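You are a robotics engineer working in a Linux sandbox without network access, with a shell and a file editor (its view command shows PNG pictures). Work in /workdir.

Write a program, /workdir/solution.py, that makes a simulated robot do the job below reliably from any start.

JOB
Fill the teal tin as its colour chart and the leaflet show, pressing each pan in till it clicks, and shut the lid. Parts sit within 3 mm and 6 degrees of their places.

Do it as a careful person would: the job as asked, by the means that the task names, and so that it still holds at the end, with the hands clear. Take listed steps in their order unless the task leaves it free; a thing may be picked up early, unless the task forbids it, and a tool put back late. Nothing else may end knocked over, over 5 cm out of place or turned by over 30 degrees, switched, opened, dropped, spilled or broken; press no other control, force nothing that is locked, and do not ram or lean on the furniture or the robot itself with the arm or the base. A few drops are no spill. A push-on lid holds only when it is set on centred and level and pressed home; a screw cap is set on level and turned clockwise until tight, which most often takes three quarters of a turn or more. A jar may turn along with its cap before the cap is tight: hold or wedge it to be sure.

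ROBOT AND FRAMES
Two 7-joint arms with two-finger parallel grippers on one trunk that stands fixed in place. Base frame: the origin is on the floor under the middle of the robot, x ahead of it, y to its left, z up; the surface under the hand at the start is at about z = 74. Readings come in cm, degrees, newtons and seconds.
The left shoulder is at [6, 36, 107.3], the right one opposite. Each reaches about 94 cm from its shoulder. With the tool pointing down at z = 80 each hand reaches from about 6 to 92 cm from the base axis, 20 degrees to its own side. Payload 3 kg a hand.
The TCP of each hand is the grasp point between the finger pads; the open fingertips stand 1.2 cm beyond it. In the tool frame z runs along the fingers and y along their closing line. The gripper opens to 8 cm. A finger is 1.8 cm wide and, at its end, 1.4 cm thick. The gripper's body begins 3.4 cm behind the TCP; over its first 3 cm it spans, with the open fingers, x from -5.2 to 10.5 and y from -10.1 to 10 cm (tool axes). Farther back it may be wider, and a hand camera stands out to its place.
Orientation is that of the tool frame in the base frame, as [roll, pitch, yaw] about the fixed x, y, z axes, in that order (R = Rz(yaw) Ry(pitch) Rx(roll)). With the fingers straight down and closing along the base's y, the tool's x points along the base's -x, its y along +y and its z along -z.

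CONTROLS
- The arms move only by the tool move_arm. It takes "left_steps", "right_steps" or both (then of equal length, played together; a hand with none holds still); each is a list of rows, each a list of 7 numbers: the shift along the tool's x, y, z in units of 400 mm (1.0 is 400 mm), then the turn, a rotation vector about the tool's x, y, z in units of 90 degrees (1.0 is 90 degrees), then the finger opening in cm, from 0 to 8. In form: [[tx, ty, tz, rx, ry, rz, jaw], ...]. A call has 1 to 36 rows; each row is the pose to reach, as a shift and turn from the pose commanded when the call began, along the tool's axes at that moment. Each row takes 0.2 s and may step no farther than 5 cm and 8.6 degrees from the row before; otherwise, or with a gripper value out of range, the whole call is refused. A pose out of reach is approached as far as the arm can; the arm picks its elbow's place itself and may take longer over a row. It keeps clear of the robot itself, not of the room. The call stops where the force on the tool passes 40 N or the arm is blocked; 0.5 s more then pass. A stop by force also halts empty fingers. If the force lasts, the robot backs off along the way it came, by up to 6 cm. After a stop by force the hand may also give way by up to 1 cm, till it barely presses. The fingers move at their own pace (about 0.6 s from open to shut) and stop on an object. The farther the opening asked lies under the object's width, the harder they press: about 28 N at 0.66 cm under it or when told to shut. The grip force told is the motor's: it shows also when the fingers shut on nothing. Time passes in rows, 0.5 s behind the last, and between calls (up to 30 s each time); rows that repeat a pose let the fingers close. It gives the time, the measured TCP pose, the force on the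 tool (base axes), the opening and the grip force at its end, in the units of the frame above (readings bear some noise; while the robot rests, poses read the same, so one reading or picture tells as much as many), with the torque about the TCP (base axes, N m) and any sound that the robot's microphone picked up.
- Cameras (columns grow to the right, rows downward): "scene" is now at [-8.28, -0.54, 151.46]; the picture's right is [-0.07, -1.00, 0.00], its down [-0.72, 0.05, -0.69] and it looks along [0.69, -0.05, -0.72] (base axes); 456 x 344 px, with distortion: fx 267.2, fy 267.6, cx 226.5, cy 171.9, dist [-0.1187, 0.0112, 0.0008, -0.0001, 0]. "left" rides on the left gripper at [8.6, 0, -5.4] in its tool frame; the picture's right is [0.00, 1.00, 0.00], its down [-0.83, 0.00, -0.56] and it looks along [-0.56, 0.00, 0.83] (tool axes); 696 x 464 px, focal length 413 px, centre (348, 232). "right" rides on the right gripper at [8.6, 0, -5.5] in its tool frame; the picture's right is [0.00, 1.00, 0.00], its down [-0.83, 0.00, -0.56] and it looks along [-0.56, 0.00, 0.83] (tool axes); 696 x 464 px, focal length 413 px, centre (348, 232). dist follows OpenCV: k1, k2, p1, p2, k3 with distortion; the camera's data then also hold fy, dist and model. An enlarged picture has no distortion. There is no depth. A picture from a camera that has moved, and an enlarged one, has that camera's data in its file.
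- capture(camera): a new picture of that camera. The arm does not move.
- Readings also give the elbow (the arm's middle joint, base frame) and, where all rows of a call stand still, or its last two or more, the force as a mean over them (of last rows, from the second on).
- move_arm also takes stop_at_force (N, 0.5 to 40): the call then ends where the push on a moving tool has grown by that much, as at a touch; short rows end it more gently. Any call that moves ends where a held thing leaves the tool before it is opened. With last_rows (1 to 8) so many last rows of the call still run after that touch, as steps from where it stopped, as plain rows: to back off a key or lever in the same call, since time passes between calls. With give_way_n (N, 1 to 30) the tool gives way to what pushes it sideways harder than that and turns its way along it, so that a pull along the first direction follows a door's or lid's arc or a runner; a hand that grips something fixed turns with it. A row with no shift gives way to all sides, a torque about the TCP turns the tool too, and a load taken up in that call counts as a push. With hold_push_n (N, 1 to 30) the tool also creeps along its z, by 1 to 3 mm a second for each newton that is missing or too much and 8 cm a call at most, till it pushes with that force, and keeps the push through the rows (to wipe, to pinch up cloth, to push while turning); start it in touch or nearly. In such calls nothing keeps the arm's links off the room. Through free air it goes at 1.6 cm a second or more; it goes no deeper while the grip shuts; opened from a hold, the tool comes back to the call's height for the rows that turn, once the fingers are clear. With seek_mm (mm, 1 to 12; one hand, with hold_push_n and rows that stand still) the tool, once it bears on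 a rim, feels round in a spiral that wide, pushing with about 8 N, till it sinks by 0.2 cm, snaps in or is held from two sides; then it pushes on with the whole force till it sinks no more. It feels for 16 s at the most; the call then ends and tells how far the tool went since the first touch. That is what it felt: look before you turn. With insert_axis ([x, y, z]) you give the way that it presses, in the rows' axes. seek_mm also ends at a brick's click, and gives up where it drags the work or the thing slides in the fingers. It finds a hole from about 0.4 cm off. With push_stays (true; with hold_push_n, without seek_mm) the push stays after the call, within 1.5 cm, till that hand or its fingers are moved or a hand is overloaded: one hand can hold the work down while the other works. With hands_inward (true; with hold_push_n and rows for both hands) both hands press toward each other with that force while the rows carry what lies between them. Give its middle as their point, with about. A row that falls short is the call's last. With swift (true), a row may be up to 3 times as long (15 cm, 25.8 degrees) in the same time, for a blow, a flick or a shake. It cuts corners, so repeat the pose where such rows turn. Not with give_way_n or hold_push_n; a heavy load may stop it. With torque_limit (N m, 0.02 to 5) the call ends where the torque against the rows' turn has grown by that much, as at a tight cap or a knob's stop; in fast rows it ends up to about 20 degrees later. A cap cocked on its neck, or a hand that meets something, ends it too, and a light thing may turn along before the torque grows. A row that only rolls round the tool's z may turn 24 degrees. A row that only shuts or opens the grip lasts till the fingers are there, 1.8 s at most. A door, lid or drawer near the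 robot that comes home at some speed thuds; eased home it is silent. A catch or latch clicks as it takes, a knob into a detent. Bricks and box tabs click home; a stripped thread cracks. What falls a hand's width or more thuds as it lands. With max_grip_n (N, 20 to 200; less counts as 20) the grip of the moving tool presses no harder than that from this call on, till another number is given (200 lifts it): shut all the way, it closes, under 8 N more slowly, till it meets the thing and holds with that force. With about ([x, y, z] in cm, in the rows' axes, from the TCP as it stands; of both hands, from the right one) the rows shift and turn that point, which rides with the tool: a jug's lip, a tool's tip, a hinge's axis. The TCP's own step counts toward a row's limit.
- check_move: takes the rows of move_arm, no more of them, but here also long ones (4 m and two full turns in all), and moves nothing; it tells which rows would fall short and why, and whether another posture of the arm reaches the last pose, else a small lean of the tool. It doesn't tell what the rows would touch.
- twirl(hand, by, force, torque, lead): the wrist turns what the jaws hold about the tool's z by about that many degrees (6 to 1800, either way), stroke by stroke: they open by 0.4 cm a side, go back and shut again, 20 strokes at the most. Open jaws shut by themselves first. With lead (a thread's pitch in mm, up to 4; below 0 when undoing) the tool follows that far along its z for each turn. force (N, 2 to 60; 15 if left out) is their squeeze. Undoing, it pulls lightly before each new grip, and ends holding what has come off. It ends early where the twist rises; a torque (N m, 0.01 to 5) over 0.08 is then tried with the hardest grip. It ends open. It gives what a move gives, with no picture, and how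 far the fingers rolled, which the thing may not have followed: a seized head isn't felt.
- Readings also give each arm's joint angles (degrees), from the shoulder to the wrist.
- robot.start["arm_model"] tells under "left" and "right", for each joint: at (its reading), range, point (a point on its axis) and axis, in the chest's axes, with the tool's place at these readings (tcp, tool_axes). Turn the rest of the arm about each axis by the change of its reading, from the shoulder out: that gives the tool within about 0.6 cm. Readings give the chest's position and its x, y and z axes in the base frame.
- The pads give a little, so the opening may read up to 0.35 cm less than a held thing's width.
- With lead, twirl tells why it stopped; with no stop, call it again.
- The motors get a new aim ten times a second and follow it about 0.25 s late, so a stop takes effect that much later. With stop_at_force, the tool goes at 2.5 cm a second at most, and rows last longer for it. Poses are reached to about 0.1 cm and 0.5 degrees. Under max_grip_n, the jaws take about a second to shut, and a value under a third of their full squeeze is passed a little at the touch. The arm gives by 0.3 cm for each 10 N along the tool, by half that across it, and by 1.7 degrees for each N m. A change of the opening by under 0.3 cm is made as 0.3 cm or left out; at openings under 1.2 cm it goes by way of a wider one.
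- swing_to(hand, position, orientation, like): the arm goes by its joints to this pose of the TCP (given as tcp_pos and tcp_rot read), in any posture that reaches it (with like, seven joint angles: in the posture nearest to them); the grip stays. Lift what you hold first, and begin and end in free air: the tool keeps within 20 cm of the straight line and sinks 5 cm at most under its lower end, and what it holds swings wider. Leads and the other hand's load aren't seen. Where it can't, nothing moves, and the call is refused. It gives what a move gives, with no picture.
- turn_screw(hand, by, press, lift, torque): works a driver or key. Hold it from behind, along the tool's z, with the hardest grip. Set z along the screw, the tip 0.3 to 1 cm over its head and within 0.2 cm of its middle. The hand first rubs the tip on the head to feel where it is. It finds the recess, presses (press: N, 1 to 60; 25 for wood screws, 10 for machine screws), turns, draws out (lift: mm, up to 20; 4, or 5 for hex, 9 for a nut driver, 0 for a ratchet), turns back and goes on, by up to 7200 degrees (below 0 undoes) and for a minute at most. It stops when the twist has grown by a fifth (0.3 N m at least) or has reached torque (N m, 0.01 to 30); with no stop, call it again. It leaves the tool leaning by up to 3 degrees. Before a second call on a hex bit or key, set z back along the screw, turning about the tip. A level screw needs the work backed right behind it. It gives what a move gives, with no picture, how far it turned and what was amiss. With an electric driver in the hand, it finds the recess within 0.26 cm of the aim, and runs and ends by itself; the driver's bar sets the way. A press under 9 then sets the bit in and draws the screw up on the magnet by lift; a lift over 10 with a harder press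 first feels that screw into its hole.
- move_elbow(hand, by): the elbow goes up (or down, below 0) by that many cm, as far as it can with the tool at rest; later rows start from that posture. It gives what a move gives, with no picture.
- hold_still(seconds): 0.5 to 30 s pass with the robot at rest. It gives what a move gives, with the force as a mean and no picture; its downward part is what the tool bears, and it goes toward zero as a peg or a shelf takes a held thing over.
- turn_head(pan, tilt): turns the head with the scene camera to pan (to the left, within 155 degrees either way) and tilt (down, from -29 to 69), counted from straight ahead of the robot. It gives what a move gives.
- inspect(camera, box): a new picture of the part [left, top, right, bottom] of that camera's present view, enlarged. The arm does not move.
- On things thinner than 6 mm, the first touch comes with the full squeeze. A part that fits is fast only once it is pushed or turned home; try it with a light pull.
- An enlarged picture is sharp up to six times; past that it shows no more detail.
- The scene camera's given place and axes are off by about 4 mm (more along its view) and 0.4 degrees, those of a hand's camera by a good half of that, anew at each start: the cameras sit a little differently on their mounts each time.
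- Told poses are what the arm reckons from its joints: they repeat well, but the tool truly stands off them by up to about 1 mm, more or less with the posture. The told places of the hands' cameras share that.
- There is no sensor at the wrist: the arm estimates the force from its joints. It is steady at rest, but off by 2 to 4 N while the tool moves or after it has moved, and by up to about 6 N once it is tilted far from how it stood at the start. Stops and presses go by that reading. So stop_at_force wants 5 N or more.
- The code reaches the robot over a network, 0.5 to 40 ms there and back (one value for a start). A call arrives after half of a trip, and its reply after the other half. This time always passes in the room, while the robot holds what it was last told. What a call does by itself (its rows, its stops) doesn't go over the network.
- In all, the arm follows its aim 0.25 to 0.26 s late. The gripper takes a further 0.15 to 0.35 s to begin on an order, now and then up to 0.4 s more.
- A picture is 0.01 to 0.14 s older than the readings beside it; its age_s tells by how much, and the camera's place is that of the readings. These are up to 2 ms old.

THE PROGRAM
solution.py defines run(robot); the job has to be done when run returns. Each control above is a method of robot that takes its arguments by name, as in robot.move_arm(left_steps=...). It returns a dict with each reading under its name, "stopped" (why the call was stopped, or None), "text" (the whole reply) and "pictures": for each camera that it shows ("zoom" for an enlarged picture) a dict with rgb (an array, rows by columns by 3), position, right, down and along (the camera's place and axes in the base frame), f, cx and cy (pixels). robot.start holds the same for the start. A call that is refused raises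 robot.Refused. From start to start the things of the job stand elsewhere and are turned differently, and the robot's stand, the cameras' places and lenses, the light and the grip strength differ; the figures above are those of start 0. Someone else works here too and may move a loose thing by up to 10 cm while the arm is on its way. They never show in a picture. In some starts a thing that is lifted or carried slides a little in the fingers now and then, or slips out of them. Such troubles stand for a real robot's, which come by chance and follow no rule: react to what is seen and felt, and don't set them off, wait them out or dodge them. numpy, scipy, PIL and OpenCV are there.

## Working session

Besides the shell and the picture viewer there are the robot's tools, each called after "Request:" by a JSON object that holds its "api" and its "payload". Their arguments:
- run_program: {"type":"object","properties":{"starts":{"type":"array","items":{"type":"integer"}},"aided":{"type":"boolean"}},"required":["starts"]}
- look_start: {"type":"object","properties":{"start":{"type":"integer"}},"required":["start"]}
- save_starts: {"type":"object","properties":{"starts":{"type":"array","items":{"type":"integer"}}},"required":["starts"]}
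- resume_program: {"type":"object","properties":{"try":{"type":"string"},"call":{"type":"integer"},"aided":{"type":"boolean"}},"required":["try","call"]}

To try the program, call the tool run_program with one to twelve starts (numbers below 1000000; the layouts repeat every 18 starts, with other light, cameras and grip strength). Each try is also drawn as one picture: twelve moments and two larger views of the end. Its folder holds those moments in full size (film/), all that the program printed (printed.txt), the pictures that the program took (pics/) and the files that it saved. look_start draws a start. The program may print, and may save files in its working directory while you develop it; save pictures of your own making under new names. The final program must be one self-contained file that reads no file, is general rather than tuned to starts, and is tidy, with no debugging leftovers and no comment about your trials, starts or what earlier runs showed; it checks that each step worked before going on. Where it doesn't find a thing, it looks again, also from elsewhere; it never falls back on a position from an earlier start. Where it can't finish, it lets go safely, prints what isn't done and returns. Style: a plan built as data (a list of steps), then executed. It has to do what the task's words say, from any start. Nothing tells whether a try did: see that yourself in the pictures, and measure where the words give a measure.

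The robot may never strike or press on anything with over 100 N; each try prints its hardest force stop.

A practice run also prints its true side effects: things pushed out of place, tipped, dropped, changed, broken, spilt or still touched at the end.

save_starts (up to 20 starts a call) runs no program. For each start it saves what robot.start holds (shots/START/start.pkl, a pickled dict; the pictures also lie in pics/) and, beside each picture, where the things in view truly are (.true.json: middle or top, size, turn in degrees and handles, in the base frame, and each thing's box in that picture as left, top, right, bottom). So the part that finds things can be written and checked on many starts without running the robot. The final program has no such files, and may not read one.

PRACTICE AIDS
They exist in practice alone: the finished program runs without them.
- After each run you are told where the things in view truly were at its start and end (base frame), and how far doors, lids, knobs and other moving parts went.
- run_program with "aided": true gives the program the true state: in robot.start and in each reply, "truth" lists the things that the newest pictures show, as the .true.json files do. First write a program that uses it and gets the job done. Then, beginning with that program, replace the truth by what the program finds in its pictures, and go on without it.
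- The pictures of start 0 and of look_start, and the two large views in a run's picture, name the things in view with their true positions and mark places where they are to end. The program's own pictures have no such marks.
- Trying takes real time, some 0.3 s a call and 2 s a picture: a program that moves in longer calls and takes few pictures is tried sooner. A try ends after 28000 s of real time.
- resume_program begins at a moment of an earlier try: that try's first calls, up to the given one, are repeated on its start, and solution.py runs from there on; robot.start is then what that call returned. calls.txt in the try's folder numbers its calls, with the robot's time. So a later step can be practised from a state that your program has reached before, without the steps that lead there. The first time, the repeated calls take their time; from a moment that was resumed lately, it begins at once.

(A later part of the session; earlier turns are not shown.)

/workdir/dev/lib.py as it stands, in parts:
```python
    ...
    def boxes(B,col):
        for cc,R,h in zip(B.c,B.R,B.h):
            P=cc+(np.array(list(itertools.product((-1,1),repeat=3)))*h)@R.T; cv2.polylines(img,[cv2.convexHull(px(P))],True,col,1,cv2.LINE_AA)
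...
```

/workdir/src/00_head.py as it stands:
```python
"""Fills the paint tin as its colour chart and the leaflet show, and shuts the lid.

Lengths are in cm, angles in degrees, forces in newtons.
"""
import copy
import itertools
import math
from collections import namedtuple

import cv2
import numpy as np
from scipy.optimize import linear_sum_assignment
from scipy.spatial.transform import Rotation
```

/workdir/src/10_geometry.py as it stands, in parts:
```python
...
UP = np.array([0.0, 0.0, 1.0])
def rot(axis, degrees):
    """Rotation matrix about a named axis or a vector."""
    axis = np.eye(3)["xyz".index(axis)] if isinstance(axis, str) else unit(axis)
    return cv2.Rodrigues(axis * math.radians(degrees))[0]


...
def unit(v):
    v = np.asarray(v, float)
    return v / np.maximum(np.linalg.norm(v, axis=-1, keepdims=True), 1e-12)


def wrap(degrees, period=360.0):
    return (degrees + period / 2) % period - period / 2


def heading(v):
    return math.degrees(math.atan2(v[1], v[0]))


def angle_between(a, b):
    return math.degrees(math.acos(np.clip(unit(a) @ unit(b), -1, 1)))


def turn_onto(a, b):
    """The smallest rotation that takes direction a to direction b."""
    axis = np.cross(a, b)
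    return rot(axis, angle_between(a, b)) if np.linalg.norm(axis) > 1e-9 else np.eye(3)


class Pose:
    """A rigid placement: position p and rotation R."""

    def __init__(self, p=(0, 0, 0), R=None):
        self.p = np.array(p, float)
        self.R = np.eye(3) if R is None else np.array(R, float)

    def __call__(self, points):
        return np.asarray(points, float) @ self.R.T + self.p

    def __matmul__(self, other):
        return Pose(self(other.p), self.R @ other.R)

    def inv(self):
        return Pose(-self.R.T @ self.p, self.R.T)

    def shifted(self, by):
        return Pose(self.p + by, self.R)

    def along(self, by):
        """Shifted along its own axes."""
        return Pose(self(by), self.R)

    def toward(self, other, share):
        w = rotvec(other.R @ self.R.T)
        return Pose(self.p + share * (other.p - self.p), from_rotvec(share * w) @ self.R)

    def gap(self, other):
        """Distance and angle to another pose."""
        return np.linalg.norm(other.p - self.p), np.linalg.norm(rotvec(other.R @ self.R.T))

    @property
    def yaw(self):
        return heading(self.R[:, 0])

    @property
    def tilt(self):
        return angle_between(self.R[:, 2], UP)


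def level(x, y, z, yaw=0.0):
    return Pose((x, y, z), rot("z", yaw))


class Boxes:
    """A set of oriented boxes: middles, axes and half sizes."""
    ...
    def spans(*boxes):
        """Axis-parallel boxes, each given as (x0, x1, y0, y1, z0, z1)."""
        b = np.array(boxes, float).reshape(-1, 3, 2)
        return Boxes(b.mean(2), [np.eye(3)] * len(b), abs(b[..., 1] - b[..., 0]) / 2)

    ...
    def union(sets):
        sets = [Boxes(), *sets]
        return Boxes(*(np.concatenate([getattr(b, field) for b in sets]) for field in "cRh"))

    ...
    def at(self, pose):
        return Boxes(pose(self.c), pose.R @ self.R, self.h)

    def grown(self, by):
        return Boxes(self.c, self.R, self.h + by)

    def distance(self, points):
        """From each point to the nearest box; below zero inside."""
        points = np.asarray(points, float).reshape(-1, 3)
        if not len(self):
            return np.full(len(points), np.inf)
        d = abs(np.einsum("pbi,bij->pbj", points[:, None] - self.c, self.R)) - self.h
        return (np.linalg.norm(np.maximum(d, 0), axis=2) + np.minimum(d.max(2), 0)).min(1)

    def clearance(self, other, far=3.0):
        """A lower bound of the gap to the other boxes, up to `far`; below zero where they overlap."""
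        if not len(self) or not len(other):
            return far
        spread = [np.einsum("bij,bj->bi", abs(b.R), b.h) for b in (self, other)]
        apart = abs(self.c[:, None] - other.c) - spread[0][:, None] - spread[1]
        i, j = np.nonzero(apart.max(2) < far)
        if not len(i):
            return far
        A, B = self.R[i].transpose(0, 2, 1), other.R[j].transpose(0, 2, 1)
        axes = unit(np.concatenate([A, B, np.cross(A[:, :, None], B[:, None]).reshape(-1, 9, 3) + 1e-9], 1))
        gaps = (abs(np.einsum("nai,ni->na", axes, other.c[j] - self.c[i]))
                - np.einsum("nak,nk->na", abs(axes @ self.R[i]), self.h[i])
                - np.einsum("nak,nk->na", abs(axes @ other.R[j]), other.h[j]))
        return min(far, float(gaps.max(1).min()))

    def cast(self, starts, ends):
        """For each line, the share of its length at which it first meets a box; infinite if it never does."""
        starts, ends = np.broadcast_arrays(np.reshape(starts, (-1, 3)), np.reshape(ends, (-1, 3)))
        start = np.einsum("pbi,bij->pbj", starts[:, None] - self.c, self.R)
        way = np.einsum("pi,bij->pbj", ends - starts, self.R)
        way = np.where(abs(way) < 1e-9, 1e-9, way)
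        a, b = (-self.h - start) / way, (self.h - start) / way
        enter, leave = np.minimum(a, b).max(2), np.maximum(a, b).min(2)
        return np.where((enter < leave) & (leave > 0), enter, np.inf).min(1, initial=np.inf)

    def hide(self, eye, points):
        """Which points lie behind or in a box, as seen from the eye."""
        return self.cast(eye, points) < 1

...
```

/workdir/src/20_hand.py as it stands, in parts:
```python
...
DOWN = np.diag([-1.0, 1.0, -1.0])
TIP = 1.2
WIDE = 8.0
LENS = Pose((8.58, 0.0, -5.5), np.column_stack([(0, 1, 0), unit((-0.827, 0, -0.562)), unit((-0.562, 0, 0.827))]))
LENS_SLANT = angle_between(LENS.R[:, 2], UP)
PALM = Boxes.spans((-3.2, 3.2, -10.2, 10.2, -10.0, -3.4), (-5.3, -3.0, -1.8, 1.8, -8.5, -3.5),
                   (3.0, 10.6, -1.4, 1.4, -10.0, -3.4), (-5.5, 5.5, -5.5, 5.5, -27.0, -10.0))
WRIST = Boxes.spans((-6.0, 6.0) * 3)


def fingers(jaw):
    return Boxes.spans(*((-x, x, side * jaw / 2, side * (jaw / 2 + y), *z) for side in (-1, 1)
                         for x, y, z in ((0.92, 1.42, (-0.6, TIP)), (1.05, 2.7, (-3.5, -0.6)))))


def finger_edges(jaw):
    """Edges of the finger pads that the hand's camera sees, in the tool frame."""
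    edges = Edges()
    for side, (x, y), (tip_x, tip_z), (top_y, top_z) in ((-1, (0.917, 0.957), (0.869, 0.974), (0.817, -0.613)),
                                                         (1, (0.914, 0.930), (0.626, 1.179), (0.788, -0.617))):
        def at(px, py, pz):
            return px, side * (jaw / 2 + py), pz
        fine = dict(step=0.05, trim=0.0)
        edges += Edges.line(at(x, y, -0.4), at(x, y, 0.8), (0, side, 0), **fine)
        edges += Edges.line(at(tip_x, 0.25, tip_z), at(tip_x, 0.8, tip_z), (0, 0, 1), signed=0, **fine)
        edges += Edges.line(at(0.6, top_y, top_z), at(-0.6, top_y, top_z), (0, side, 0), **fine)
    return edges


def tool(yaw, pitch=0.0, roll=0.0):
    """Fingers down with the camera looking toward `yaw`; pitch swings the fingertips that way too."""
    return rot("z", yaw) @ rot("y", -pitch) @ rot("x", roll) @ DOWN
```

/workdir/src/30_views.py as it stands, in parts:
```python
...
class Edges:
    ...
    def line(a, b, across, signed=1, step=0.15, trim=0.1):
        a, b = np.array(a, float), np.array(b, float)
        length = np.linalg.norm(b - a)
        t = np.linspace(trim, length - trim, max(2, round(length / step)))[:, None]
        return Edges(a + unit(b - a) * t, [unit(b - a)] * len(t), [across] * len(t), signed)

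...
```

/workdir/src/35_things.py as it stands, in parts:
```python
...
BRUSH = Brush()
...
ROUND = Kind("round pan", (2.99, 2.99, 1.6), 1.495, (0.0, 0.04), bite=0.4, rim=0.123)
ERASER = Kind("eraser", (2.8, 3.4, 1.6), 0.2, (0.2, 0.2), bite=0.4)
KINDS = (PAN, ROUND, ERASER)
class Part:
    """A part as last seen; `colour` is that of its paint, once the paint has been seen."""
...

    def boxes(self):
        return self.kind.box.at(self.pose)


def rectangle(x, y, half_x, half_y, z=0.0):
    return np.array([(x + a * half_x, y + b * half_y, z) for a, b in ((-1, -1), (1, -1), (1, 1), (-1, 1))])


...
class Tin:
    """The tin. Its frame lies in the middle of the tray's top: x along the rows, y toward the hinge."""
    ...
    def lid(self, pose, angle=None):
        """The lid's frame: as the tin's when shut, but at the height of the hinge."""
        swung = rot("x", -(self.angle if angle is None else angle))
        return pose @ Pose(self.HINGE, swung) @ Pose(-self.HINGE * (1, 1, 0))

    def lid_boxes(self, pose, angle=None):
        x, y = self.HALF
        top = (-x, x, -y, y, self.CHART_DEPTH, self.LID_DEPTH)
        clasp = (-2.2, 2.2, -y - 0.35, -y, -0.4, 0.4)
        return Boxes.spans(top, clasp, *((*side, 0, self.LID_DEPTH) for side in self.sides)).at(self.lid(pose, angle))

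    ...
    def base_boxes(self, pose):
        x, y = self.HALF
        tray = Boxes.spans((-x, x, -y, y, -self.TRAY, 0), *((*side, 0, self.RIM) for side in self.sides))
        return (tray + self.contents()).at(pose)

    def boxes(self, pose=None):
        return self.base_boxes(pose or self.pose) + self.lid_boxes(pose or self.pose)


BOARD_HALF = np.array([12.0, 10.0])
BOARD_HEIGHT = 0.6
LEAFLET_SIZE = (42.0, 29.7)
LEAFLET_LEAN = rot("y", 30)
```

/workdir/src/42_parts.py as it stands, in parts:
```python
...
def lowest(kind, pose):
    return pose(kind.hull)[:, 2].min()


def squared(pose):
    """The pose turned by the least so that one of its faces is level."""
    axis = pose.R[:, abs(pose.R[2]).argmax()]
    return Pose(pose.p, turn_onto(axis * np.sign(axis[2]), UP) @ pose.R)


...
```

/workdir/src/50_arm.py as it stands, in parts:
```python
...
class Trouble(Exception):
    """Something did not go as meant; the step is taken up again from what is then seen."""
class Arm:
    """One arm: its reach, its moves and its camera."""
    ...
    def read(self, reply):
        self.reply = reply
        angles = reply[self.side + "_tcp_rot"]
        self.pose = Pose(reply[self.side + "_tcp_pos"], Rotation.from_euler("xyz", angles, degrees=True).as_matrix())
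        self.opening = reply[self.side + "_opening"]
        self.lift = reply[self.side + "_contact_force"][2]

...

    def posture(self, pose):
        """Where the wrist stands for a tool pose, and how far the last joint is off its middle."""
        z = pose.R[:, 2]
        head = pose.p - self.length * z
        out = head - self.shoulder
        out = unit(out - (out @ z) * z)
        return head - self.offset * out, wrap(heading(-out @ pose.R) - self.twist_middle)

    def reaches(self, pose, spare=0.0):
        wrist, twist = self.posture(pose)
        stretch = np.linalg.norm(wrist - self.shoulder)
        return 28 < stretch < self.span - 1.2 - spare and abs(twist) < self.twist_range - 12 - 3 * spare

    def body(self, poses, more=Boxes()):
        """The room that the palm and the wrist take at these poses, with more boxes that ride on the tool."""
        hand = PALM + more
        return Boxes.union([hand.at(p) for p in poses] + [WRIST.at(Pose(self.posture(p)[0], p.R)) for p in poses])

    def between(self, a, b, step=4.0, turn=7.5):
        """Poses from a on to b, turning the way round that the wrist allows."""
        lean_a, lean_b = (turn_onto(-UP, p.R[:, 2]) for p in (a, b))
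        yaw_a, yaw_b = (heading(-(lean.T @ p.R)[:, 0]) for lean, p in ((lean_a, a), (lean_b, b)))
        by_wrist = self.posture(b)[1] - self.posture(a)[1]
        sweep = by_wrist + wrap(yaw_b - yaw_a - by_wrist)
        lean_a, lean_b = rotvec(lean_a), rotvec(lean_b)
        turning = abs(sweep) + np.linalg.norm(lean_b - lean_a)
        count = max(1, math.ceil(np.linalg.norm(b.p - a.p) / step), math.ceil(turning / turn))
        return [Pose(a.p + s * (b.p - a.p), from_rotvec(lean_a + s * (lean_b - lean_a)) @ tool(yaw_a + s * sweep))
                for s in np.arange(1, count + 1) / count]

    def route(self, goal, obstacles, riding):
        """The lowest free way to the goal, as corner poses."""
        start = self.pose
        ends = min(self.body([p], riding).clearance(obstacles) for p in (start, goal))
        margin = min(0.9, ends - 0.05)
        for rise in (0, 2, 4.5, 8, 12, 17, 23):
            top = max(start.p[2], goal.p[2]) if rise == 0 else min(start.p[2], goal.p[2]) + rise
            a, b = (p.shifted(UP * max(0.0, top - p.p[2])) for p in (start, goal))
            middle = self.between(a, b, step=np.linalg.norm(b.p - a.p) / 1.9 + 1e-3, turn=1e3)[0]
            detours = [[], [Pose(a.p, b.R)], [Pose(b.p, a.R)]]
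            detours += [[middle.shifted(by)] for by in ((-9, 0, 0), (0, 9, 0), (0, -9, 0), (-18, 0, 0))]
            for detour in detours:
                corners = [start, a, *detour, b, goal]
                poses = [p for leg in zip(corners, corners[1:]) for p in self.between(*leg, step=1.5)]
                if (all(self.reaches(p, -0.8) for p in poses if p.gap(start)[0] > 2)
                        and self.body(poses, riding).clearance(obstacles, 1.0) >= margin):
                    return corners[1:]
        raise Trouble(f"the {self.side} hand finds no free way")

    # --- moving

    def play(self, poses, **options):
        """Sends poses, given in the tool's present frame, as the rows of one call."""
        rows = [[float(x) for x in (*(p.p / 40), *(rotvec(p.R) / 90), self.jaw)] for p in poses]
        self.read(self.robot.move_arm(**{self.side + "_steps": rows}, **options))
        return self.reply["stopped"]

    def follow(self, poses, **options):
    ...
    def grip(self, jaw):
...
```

```bash
cd /workdir; python - <<'E'
p='/workdir/src/10_geometry.py'; s=open(p).read()
s=s.replace('''def heading(v):
    return math.degrees(math.atan2(v[1], v[0]))


def angle_between(a, b):
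    return math.degrees(math.acos(np.clip(unit(a) @ unit(b), -1, 1)))
''','''def dot(a, b):
    return (a * b).sum(-1)


def heading(v):
    return np.degrees(np.arctan2(v[..., 1], v[..., 0]))


def angle_between(a, b):
    return np.degrees(np.arccos(np.clip(dot(unit(a), unit(b)), -1, 1)))
''')
a=s.index('class Pose:'); b=s.index('    def toward(')
s=s[:a]+'''class Pose:
    """A rigid placement, or a stack of them: position p and rotation R."""

    def __init__(self, p=(0, 0, 0), R=None):
        self.p = np.array(p, float)
        self.R = np.eye(3) if R is None else np.array(R, float)

    @staticmethod
    def stack(poses):
        return Pose(np.reshape([pose.p for pose in poses], (-1, 3)), np.reshape([pose.R for pose in poses], (-1, 3, 3)))

    def __getitem__(self, index):
        return Pose(self.p[index], self.R[index])

    def __call__(self, points):
        return np.einsum("...ij,...j->...i", self.R, points) + self.p

    def __matmul__(self, other):
        return Pose(self(other.p), self.R @ other.R)

    def inv(self):
        return Pose(-np.einsum("...ji,...j->...i", self.R, self.p), np.swapaxes(self.R, -1, -2))

    def shifted(self, by):
        return Pose(self.p + by, self.R)

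    def along(self, by):
        """Shifted along its own axes."""
        return Pose(self(by), self.R)

'''+s[b:]
s=s.replace("return heading(self.R[:, 0])","return heading(self.R[..., 0])").replace("return angle_between(self.R[:, 2], UP)","return angle_between(self.R[..., 2], UP)")
s=s.replace('''        return Boxes(pose(self.c), pose.R @ self.R, self.h)
''','''        """These boxes at a pose, or at each pose of a stack."""
        placed = Pose(pose.p.reshape(-1, 1, 3), pose.R.reshape(-1, 1, 3, 3)) @ Pose(self.c, self.R)
        return Boxes(placed.p, placed.R, np.broadcast_to(self.h, placed.p.shape))
''')
a=s.index('    def clearance('); b=s.index('    def cast(')
s=s[:a]+'''    def gaps(self, other, far):
        """For each box a lower bound of its gap to the other boxes, up to `far`; below zero where they overlap."""
        spread = [np.einsum("bij,bj->bi", abs(b.R), b.h) for b in (self, other)]
        i, j = np.nonzero((abs(self.c[:, None] - other.c) - spread[0][:, None] - spread[1] < far).all(2))
        A, B = self.R[i].transpose(0, 2, 1), other.R[j].transpose(0, 2, 1)
        axes = unit(np.concatenate([A, B, np.cross(A[:, :, None], B[:, None]).reshape(-1, 9, 3) + 1e-9], 1))
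        apart = (abs(dot(axes, (other.c[j] - self.c[i])[:, None]))
                 - dot(abs(axes @ self.R[i]), self.h[i, None]) - dot(abs(axes @ other.R[j]), other.h[j, None]))
        gaps = np.full(len(self), float(far))
        np.minimum.at(gaps, i, apart.max(1))
        return gaps

    def clearance(self, other, far=1.5):
        return self.gaps(other, far).min(initial=far)

    def clearances(self, poses, other, far=1.5):
        """The clearance with these boxes at each pose of a stack."""
        return self.at(poses).gaps(other, far).reshape(len(poses.p), len(self)).min(1, initial=far)

'''+s[b:]
s=s.replace('''def level(x, y''','''def turned(R):
    return Pose(R=R)


def level(x, y''')
open(p,'w').write(s)

p='/workdir/src/20_hand.py'; s=open(p).read()
a=s.index('def fingers(jaw)'); b=s.index('def finger_edges')
s=s[:a]+'''def fingers(jaw):
    return Boxes.union([finger.at(Pose((0, side * jaw / 2, 0))) for side, finger in FINGERS.items()])


'''+s[b:]
s=s.replace('''WRIST = Boxes.spans((-6.0, 6.0) * 3)
''','''WRIST = Boxes.spans((-6.0, 6.0) * 3)
FINGERS = {side: Boxes.spans((-0.92, 0.92, 0, 1.42 * side, -0.6, TIP), (-1.05, 1.05, 0, 2.7 * side, -3.5, -0.6))
           for side in (-1, 1)}
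''')
s+='''def slant(pose):
    """How far a tool pose is from pointing straight down."""
    return 180 - pose.tilt


'''
open(p,'w').write(s)

p='/workdir/src/50_arm.py'; s=open(p).read()
a=s.index('    def posture('); b=s.index('    def between(')
s=s[:a]+'''    def posture(self, pose):
        """Where the wrist stands for a tool pose, and how far the last joint is off its middle."""
        inward = unit(pose.inv()(self.shoulder) * (1, 1, 0))
        return pose(self.offset * inward - self.length * UP), wrap(heading(inward) - self.twist_middle)

    def reaches(self, pose, spare=0.0):
        wrist, twist = self.posture(pose)
        stretch = np.linalg.norm(wrist - self.shoulder, axis=-1)
        return (28 < stretch) & (stretch < self.span - 1.2 - spare) & (abs(twist) < self.twist_range - 12 - 3 * spare)

    def body(self):
        """The room that the hand and the wrist now take."""
        return (PALM + fingers(self.opening)).at(self.pose) + WRIST.at(Pose(self.posture(self.pose)[0], self.pose.R))

    def headroom(self, poses, obstacles):
        """The gap that the palm and the wrist keep at each pose of a stack."""
        return np.minimum(PALM.clearances(poses, obstacles),
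                          WRIST.clearances(Pose(self.posture(poses)[0], poses.R), obstacles))

    def room(self, poses, jaw, obstacles, spare=0.5):
        """For each pose of a stack the gap that the hand keeps, up to 1 cm; below zero where it won't do."""
        room, fit = np.full(len(poses.p), -1.0), self.reaches(poses, spare)
        poses, half = poses[fit], np.outer(np.broadcast_to(jaw, len(fit))[fit], (0, 0.5, 0))
        tips = (finger.clearances(poses.along(side * half), obstacles, 1.0) for side, finger in FINGERS.items())
        room[fit] = np.minimum(self.headroom(poses, obstacles) - 0.5, np.minimum(*tips))
        return room

'''+s[b:]
a=s.index('    def route('); b=s.index('    # --- moving')
s=s[:a]+'''    def route(self, goal, obstacles, riding):
        """The lowest free way to the goal, as corner poses; `riding` are the boxes of the fingers and their load."""
        def gap(poses):
            return min(self.headroom(poses, obstacles).min(), riding.clearances(poses, obstacles).min())

        start = self.pose
        margin = min(0.9, gap(Pose.stack([start, goal])) - 0.05)
        for rise in (0, 2, 4.5, 8, 12, 17, 23):
            top = max(start.p[2], goal.p[2]) if rise == 0 else min(start.p[2], goal.p[2]) + rise
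            a, b = (p.shifted(UP * max(0.0, top - p.p[2])) for p in (start, goal))
            middle = self.between(a, b, step=np.linalg.norm(b.p - a.p) / 1.9 + 1e-3, turn=1e3)[0]
            detours = [[], [Pose(a.p, b.R)], [Pose(b.p, a.R)]]
            detours += [[middle.shifted(by)] for by in ((-9, 0, 0), (0, 9, 0), (0, -9, 0), (-18, 0, 0))]
            for detour in detours:
                corners = [start, a, *detour, b, goal]
                poses = Pose.stack([p for leg in zip(corners, corners[1:]) for p in self.between(*leg, step=1.5)])
                at_start = np.linalg.norm(poses.p - start.p, axis=1) < 2
                if (self.reaches(poses, -0.8) | at_start).all() and gap(poses) >= margin:
                    return corners[1:]
        raise Trouble(f"the {self.side} hand finds no free way")

'''+s[b:]
open(p,'w').write(s)
p='/workdir/src/00_head.py'; s=open(p).read()
s=s.replace("from collections import namedtuple","from collections import namedtuple\nfrom contextlib import contextmanager")
open(p,'w').write(s)
p='/workdir/src/35_things.py'; s=open(p).read()
s=s.replace('''    def boxes(self, pose=None):
        return self.base_boxes(pose or self.pose) + self.lid_boxes(pose or self.pose)''','''    def boxes(self):
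        return self.base_boxes(self.pose) + self.lid_boxes(self.pose)''')
open(p,'w').write(s)
E
cat > src/60_bench.py <<'E'
# ---------------------------------------------------------------- what is known, and what can be done with it

HOVER = 3.5
Grasp = namedtuple("Grasp", "arm hold jaw")


@contextmanager
def supposing(thing, pose):
    """For planning: as if the thing were at that pose."""
    before, thing.pose = thing.pose, pose
    try:
        yield
    finally:
        thing.pose = before


def upright_rank(kind, R):
    """How a part let go in this attitude comes to lie: 0 as it should, 1 on a side, 2 upside down, 3 in doubt."""
    if kind is BRUSH:
        return 0
    lean = abs(R[2]) / kind.half
    lean = (np.linalg.norm(lean[:2]), lean[2]) if kind.round else lean
    second, first = np.argsort(lean)[-2:]
    if lean[first] < 1.5 * lean[second]:
        return 3
    return 1 if first < len(lean) - 1 else 2 * int(R[2, 2] < 0 and kind is not ERASER)


def steadied(part):
    """The turn about a round part's axis that makes its y level."""
    return turned(rot("z", heading(UP @ part.pose.R) if part.kind.round and part.pose.tilt > 3 else 0))


def fine_holds(part):
    """Tool poses on a part, in its frame, with which it can go straight into the tin."""
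    kind = part.kind
    if kind is BRUSH:
        holds = [turned(rot("z", roll)) @ kind.grip.along((slide, 0, 0)) @ turned(rot("z", flip))
                 for roll in (0, -7, 7, -14, 14, -20, 20) for slide in (0, -1.2, 1.2) for flip in (0, 180)]
    else:
        holds = [turned(rot("z", spin)) @ kind.grip for spin in range(0, 360, 15 if kind.round else 180)]
    return steadied(part) @ Pose.stack(holds)


def deep_holds(part, askew):
    """Tool poses on a part, in its frame, that take it firmly at some slant; askew, it turns as the fingers shut."""
    axes, holds = (part.pose @ steadied(part)).R, []
    skews = [(0, 0)] if not askew else [skew for skew in itertools.product((0, -18, 18), (0, -10, 10)) if any(skew)]
    for spin in range(0, 360, 30 if part.kind.round else 90) if part.kind is not BRUSH else ():
        across = axes @ rot("z", spin)[:, 0]
        down = unit(across[2] * across - UP)
        for yaw, roll in skews if abs(across[2]) < 0.55 else ():
            R = rot("z", yaw) @ np.column_stack([np.cross(across, down), across, down]) @ rot("x", roll)
            holds += [Pose(part.pose.p, R @ rot("y", -pitch)).along((0, 0, -back))
                      for pitch in (0, -12, -22, 12, 24, 34, 43) for back in (0.8, 1.15, 1.15 + 0.015 * abs(pitch) + 0.2)]
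    return part.pose.inv() @ Pose.stack(holds)


def width_in(kind, hold):
    """How wide a part is between the fingers."""
    return np.ptp(hold.R[..., 1] @ kind.hull.T, axis=-1)


def aligned(kind, held, attitude, pose):
    """The tool pose nearest to an attitude that puts the part `held` (in the tool's frame) at a pose."""
    fix = turn_onto(attitude @ held.R[:, 2], pose.R[:, 2])
    if not kind.round:
        fix = rot("z", wrap(pose.yaw - heading(fix @ attitude @ held.R[:, 0]), 180)) @ fix
    return Pose(pose.p - fix @ attitude @ held.p, fix @ attitude)


def landings(kind, held, limit):
    """Tool poses that set a held part down on the origin so that it lies better than rank `limit`, the best first."""
    goal = BRUSH_LEVEL if kind is BRUSH else Pose()
    flat = turn_onto(DOWN @ held.R[:, 2], UP if kind is not BRUSH else DOWN @ held.R[:, 2] * (1, 1, 0)) @ DOWN
    found, floor = [], Boxes.spans((-40, 40, -40, 40, -5, 0))
    for R in [flat] + [tool(0, pitch) for pitch in range(-24, 46, 6)] * (kind is not BRUSH):
        lying, rank = turned(R @ held.R), upright_rank(kind, R @ held.R)
        pose = lying.shifted(UP * (0.12 - lowest(kind, lying))) @ held.inv()
        hand = PALM.grown(0.5) + fingers(width_in(kind, held.inv()) + 1.0)
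        if rank < limit and slant(pose) < 50 and hand.at(pose).clearance(floor) > 0.1:
            found.append((100 * rank + lying.gap(squared(lying))[1], pose))
    return sorted(found, key=lambda landing: landing[0])[:3]


class Bench:
    """The table and the things on it, as last seen."""

    def __init__(self, arms, table):
        self.arms, self.table = arms, table
        self.boards, self.parts = [], []
        self.edge = self.leaflet = None
        self.rests = Boxes()
        self.tin = Tin()

    # --- room

    def board_boxes(self):
        board = Boxes.spans((-BOARD_HALF[0], BOARD_HALF[0], -BOARD_HALF[1], BOARD_HALF[1], -BOARD_HEIGHT, 0))
        return Boxes.union([board.at(Pose((*b.p[:2], self.table + BOARD_HEIGHT), b.R)) for b in self.boards])

    def ground(self):
        return Boxes.spans((10, 200, -150, 150, self.table - 4, self.table)) + self.board_boxes()

    def fixtures(self):
        """The leaflet and the brush's rests."""
        if not self.leaflet:
            return self.rests
        half, height = LEAFLET_SIZE[0] / 2, LEAFLET_SIZE[1]
        sheet = Boxes.spans((0, 6, -half, half, 0, height)).at(turned(LEAFLET_LEAN))
        return self.rests + (sheet + Boxes.spans((0, 25, -half, half, 0, 2))).grown(1.5).at(self.leaflet)

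    def loose(self, *but):
        return Boxes.union([part.boxes() for part in self.parts if part not in but])

    def things(self, *but):
        """All that stands on the table; before the tin is found, the room that it may take."""
        tin = self.tin.boxes() if self.tin.pose else Boxes.spans((30, 120, -80, 80, self.table, self.table + 17))
        return tin + self.fixtures() + self.loose(*but)

    def obstacles(self, *but):
        return self.ground() + self.things(*but)

    # --- looking

    def viewpoint(self, targets, distance, turn=0.0, facing=None, arms=None):
        """The arm and pose from which the targets are best seen, looking `turn` degrees off the arm's own way."""
        point, obstacles, options = targets.mean(0), self.obstacles(), []
        screens = self.tin.lid_boxes(self.tin.pose) if self.tin.pose else Boxes()
        for arm, off, tilt in itertools.product(arms or self.arms, range(-180, 180, 20), (5, 20, 32, 44)):
            R = tool(heading(point - arm.shoulder) + off, tilt - LENS_SLANT)
            eye = point - distance * R @ LENS.R[:, 2]
            pose = Pose(eye - R @ LENS.p, R)
            if arm.reaches(pose, 1.0):
                cost = abs(wrap(off - turn)) + abs(tilt - 22) + 300 * screens.hide(eye, targets).mean()
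                cost += 1.5 * np.linalg.norm(point - arm.shoulder) + 10 * arm.parked
                cost += 0 if facing is None else 4 * max(0, angle_between(facing, eye - point) - 45)
                options.append((cost, arm, pose))
        for _, arm, pose in sorted(options, key=lambda option: option[0]):
            if arm.room(Pose.stack([pose, pose.along((0, 0, 2))]), WIDE, obstacles, -1).min() > 0.9:
                return arm, pose
        raise Trouble("no hand can look there")

    # --- taking and setting down

    def grasps(self, part, holds, arms, *ignoring):
        """Those of the holds that these arms can take, each with its cost, the best first."""
        obstacles, found = self.obstacles(part, *ignoring), []
        holds = holds[slant(part.pose @ holds) < 50]
        for arm, play in itertools.product(arms, (1.3, 0.7)):
            keep, gap = np.arange(len(holds.p)), np.ones(len(holds.p))
            poses, jaws = part.pose @ holds, width_in(part.kind, holds) + play
            for back in (0.0, 1.7, HOVER):
                gap[keep] = np.minimum(gap[keep], arm.room(poses[keep].along((0, 0, -back)), jaws[keep], obstacles))
                keep = keep[(gap[keep] > 0.12) & (jaws[keep] < WIDE)]
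            cost = 0.1 * slant(poses) + 0.03 * np.maximum(0, abs(arm.posture(poses)[1]) - 90) - 4 * np.minimum(gap, 0.7)
            cost += 2 * np.linalg.norm(holds.p, axis=1) - play + 0.05 * np.linalg.norm(part.pose.p - arm.pose.p)
            found += [(cost[i], Grasp(arm, holds[i], jaws[i])) for i in keep]
        return sorted(found, key=lambda option: option[0])

    def entry(self, arm, well, held, spare=0.5):
        """The tool pose at which the arm lets a part go into its well, or None."""
        tin, kind, options = self.tin, well.kind, []
        for yaw in range(-180, 180, 15 if kind is ROUND else 90):
            attitude = tool(tin.pose.yaw + 90 + yaw)
            pose = aligned(kind, held, attitude, tin.pose @ well.seat)
            if np.trace(pose.R.T @ attitude) > 2.6 and arm.reaches(pose, spare):
                options.append((abs(yaw) + 0.5 * abs(arm.posture(pose)[1]), pose))
        jaw, lifts = width_in(kind, held.inv()) + 0.6, np.linspace(*well.let_go, 14)
        for _, pose in sorted(options, key=lambda option: option[0]):
            poses = Pose.stack([pose.shifted(lift * UP) for lift in (*lifts, 3.0)])
            around = tin.lid_boxes(tin.pose) + self.fixtures() + self.ground()
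            clear = np.nonzero(fingers(jaw).clearances(poses, tin.base_boxes(tin.pose), 0.1)[:-1] > 0.02)[0]
            if len(clear) and arm.room(poses[[clear[0], -1]], jaw, around, spare).min() > 0.1:
                return poses[clear[0]]
        return None

    def setters(self, well, spare=0.5):
        """The arms that can fill a well."""
        holds = fine_holds(Part(well.kind, well.seat))
        holds = [holds[i] for i in range(2 if well.kind is BRUSH else 1)]
        return [arm for arm in self.arms if any(self.entry(arm, well, hold.inv(), spare) for hold in holds)]

    def spots(self, part):
        """Free, flat places on the table and the boards, those on the way to the tin first."""
        reach = np.linalg.norm(part.kind.half) + 0.6
        grid = self.edge(np.array([(x, y, 0) for x in np.arange(6.0, 36, 2) for y in np.arange(-44.0, 45, 2)]))
        grid[:, 2] = self.table + 3
        ground = self.ground()
        levels = np.array([ground.top(grid + reach * rot("z", a)[:, 0]) for a in range(0, 360, 45)])
        grid[:, 2] = levels[0]
        free = self.things(part).distance(grid + 0.8 * UP)
        way = np.linalg.norm(grid - part.pose.p, axis=1) + 0.7 * np.linalg.norm(grid - self.tin.pose.p, axis=1)
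        fit = (np.ptp(levels, axis=0) < 0.1) & (free > reach + 2.0)
        return grid[fit][np.argsort((way - 3 * np.minimum(free, 7))[fit])]

    def landing(self, arm, part, held, limit, takers):
        """A tool pose at which the arm sets a part down, lying better than rank `limit`, or None.

        A part that ends upright must be fit to be taken from there by one of the takers.
        """
        kind, obstacles, spots = part.kind, self.obstacles(part), self.spots(part)
        jaw, yaws = width_in(kind, held.inv()) + 1.0, (0, -30, 30, -60, 60, -90, 90, -125, 125)
        for (badness, local), spot in itertools.product(landings(kind, held, limit), spots[:300:2]):
            poses = Pose.stack([level(*spot, heading(spot - arm.shoulder) + yaw) for yaw in yaws]) @ local
            room = np.minimum(*(arm.room(poses.shifted(z * UP), jaw, obstacles) for z in (0, 2.5)))
            for pose in (poses[i] for i in np.nonzero(room > 0.08)[0]):
                lying = squared(pose @ held)
                with supposing(part, lying.shifted(UP * (spot[2] - lowest(kind, lying)))):
                    if badness >= 100 or self.grasps(part, fine_holds(part), takers):
                        return pose
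        return None

    def next_grasp(self, part, takers, *ignoring, direct=True):
        """How to take a part: so that a taker can set it in, if that can be done, else to set it down better."""
        rank = min(upright_rank(part.kind, part.pose.R), 2)
        fine = self.grasps(part, fine_holds(part), takers, *ignoring) if rank == 0 and direct else []
        if fine:
            return fine[0][1]
        for askew in (False, True):
            holds = fine_holds(part) if part.kind is BRUSH else deep_holds(part, askew)
            options = []
            for cost, grasp in self.grasps(part, holds, self.arms, *ignoring)[:120]:
                options += [(cost + 0.3 * bad, grasp) for bad, _ in landings(part.kind, grasp.hold.inv(), max(rank, 1))[:1]]
            for _, grasp in sorted(options, key=lambda option: option[0])[:6]:
                if self.landing(grasp.arm, part, grasp.hold.inv(), max(rank, 1), takers):
                    return grasp
        return None

    def can_take(self, part, *ignoring):
        """Whether any hand gets round the part."""
        def holds():
            yield fine_holds(part)
            yield from (deep_holds(part, askew) for askew in (False, True))

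        return any(self.grasps(part, these, self.arms, *ignoring) for these in holds())

    def blocker(self, part):
        """A neighbour that keeps the hands from a part, or None."""
        near = sorted((p for p in self.parts if p is not part and p.pose.gap(part.pose)[0] < 12),
                      key=lambda p: p.pose.gap(part.pose)[0])
        for others in itertools.chain(*(itertools.combinations(near[:5], count) for count in (1, 2))):
            if self.can_take(part, *others):
                for other in others:
                    if self.can_take(other):
                        return other
        return None

    # --- the lid and the tin

    def lid_push(self, leans=(0, 8, 15, 22, 28), spare=0.5):
        """An arm and the poses along which its shut fingers push the lid nearly home from behind, or None."""
        tin, obstacles = self.tin, self.ground() + self.fixtures() + self.loose()
        angles, back = np.linspace(tin.angle, 7, 31), tin.pose.R[:, 1]
        lids = Pose.stack([tin.lid(tin.pose, angle) for angle in angles])
        over = np.clip((95 - angles) / 25, 0, 1)[:, None]
        for most, x, arm, flip in itertools.product(leans, (0, 4, -4, 8, -8), self.arms, (90, -90)):
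            points = lids((x, -Tin.HALF[1], Tin.LID_DEPTH) + over * (0, 1.6, 0)) + 0.95 * back + (1.4 * over - 0.2) * UP
            axis = np.cross(points[0] - arm.shoulder, UP)
            path = [Pose(point, rot(axis, most * np.clip((angle - 40) / 70, 0, 1)) @ tool(tin.pose.yaw + flip))
                    for point, angle in zip(points, angles)]
            behind = path[0].shifted(1.8 * back - 0.3 * UP)
            path = [behind.shifted(4 * UP), behind, *path]
            poses = Pose.stack(path)
            if arm.reaches(poses, spare).all() and arm.room(poses, 0.0, obstacles, spare).min() > 0.5:
                if all(arm.headroom(poses[[i + 1]], tin.lid_boxes(tin.pose, angles[i]))[0] > 0.4 for i in range(0, 31, 3)):
                    return arm, path
        return None

    def workable(self, spare, parts):
        """Whether the wells, the lid and these parts are within the hands' reach."""
        if not all(self.setters(well, spare) for well in self.tin.wells if not well.filled):
            return False
        return bool(self.lid_push((22,), spare)) and all(self.can_take(part, *self.parts) for part in parts)

    def tin_shift(self, parts):
        """The least shift that makes the tin workable: a grasp on its wall and the pose to drag it to; or None."""
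        tin, start, (x, y) = self.tin, self.tin.pose, Tin.HALF - Tin.WALL / 2
        places = [(-x, 0, 90), (x, 0, 90), (0, -y, 0), (-6, -y, 0), (6, -y, 0)]
        holds = [Pose((u, v, TIP + 0.1), tool(yaw + flip)) for u, v, yaw in places for flip in (0, 180)]
        others = self.loose() + self.fixtures() + self.board_boxes()
        grasps = [Grasp(arm, hold, 1.3) for hold, arm in itertools.product(holds, self.arms)
                  if arm.room(start @ Pose.stack([hold, hold.shifted(HOVER * UP)]), 1.4,
                              others + tin.lid_boxes(start)).min() > 0.2]
        body = tin.boxes().at(start.inv())
        least = min(0.5, tin.boxes().clearance(others) - 0.05)
        shifts = itertools.product(np.arange(-6, 22, 1.5), np.arange(-6, 7, 2.0), range(-28, 29, 7))
        for back, aside, turn in sorted(shifts, key=lambda s: math.hypot(s[0], s[1], 0.25 * s[2])):
            goal = Pose(start.p + self.edge.R @ (-back, aside, 0), rot("z", turn) @ start.R)
            way = Pose.stack([start.toward(goal, share) for share in np.linspace(0, 1, 7)])
            if self.edge.inv()(goal(rectangle(0, 0, x, y)))[:, 0].min() < 3 or body.clearances(way, others).min() < least:
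                continue
            with supposing(tin, goal):
                for grasp in grasps if self.workable(1.2, parts) else ():
                    if grasp.arm.room(way @ grasp.hold, 1.4, others).min() > 0.2:
                        return grasp, goal
        return None


E
sed -i '/goal = BRUSH_LEVEL if kind/d' src/60_bench.py
cat > dev/plansim.py <<'E'
exec(open('/workdir/dev/lib.py').read())
B=pickle.load(open('/workdir/dev/benches.pkl','rb'))
names='yellow orange red pink purple blue teal green beige brown grey black eraser gold brush'.split()
class R_: pass
def bench(L):
    r=R_(); r.start=pickle.load(open(f'/workdir/shots/{L}/start.pkl','rb')); arms=[Arm(r,s) for s in ('left','right')]
    for a in arms: a.pose=a.rest
    o=B[L]; b=Bench(arms,74.0); b.boards=[Pose(*x) for x in o['boards']]; b.edge=Pose(*o['edge']); b.leaflet=Pose(*o['leaflet']); b.tin.pose=Pose(*o['tin'])
    for n,k,p in o['parts']:
        q=Part({x.name:x for x in (*KINDS,BRUSH)}[k],Pose(*p)); q.name=n; b.parts.append(q)
    return b
def stage(b,p,g,takers):
    held=g.hold.inv(); l=b.landing(g.arm,p,held,max(1,min(2,upright_rank(p.kind,p.pose.R))),takers); ly=l@held
    p.pose=squared(ly); p.pose=p.pose.shifted(UP*(lowest(p.kind,ly)-0.12-lowest(p.kind,p.pose)))
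    return '>%s'%('%d'%ly.tilt if ly.tilt>3 else '')
if __name__=='__main__':
  for L in eval(sys.argv[1]):
    b=bench(L); t0=time.time(); line=[]
    hard=[p for p in b.parts if not b.can_take(p,*b.parts)]; line.append(str([p.name for p in hard]) if hard else '')
    if hard or not b.workable(0.5,[]):
        m=b.tin_shift(hard+[p for p in b.parts if p not in hard])
        if m: line.append('SHIFT %s %s %.0f'%(m[0].arm.side,(m[1].p-b.tin.pose.p).round(1),wrap(m[1].yaw-b.tin.pose.yaw))); b.tin.pose=m[1]
        else: line.append('NOSHIFT!')
    line.append('(%.1fs)'%(time.time()-t0))
    for n,w in zip(names,b.tin.wells):
        p=[p for p in b.parts if n in p.name][0]; s=''; takers=b.setters(w)
        for _ in range(4):
            g=b.next_grasp(p,takers) if takers else None
            if not g:
                o=b.blocker(p); g=o and b.next_grasp(o,b.arms,direct=False)
                if g: s+='[%s%s]'%(o.name,stage(b,o,g,b.arms)); continue
                s+='!!NONE'; break
            sl=slant(p.pose@g.hold); s+=g.arm.side[0].upper()+('%d'%sl if sl>4 else '')
            ax=abs(g.hold.R[:,1]).max(); s+='~' if ax<0.99 and not p.kind.round else ''
            if b.entry(g.arm,w,g.hold.inv()): break
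            s+=stage(b,p,g,takers)
        b.parts.remove(p); w.filled=True; line.append(s)
    lp=b.lid_push(); line.append('lid %s %d'%(lp[0].side,slant(lp[1][0])) if lp else 'NOLID!')
    print(L,' '.join(line),'%.1fs'%(time.time()-t0),flush=True)
E
(timeout 500 python dev/plansim.py "range(0,18,2)" > /tmp/o1 2>&1 & timeout 500 python dev/plansim.py "range(1,18,2)" > /tmp/o2 2>&1; wait); cat /tmp/o1 /tmp/o2 | sort -n
```

```text
0  (0.2s) L R10 L>L L R R L L R L4 L L R R R lid right 14 1.1s
1  (0.2s) L R L L R L L L R L18 L L R R R lid left 0 0.4s
2 ['large grey pan', 'large beige pan', 'travel brush'] SHIFT right [-10.5   0.    0. ] 21 (3.4s) L>R R12 R L15>R R L>R L>R L>R R24 L>R R29~ L12 R11 R R7 lid right 0 6.8s
3 ['large purple pan'] SHIFT right [1.5 0.  0. ] 0 (1.1s) R R R>R L22~>41R R25~>R L R~>R R R R L24>7R L>R R R R lid right 0 3.8s
4  (0.2s) L R L L R L L L R L L12 L R R R lid right 7 0.6s
5 ['large yellow pan', 'large brown pan', 'large teal pan'] SHIFT right [ 0. -2.  0.] -7 (5.0s) [large black pan>][large red pan>]L24~>R R L>R L>R R L>R [large brown pan>]L24~>20L L12 R L>R L12>R R R R R lid right 0 14.5s
6  SHIFT right [-3.  0.  0.] 0 (0.4s) R R R L12>R R L>R L L R L>R R14 L12>R R11 R R lid right 21 2.7s
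7  (0.4s) R12~>R R>L L L R L L>L L R L L L R R24 R lid right 0 1.8s
8  (0.2s) L R L L R L>R L>L L R7>R L L13 L R16 R R lid right 14 2.1s
9  (0.2s) L R L L R R L L R L L L R R R lid right 0 0.4s
10  (0.2s) L R18 L>R L>R R L>R L L R L L L>L R R R lid right 14 3.7s
11  (0.2s) R>R R18 R R9 R L>R L L R L>R R L>R R R R lid right 14 2.5s
12  SHIFT right [-4.5  0.   0. ] -14 (1.5s) L>R R12 R R R22~>41R L12>R L22>L L R L>R R R R R R lid right 14 5.2s
13  SHIFT left [-4.5  0.   0. ] -7 (0.6s) L R>L L L R L>R L22 L R>R L L L R R9 R lid right 21 2.9s
14  (0.2s) L R L L R L L L R L L R22>L R R R lid right 0 0.5s
15  SHIFT right [-7.5  0.   0. ] 21 (3.0s) L>R R11 L>R L24>R R L>R L24~>R L>R R L>R R L22>R R R R7 lid right 0 8.9s
16  (0.2s) L R20 L L R R L L5 R21 L24~>44R L L R R18 R lid right 0 0.8s
17  (0.4s) L5 R16 L6 L R>R L [large brown pan>]L12~ L R L L L R16 R R lid right 0 1.8s
```

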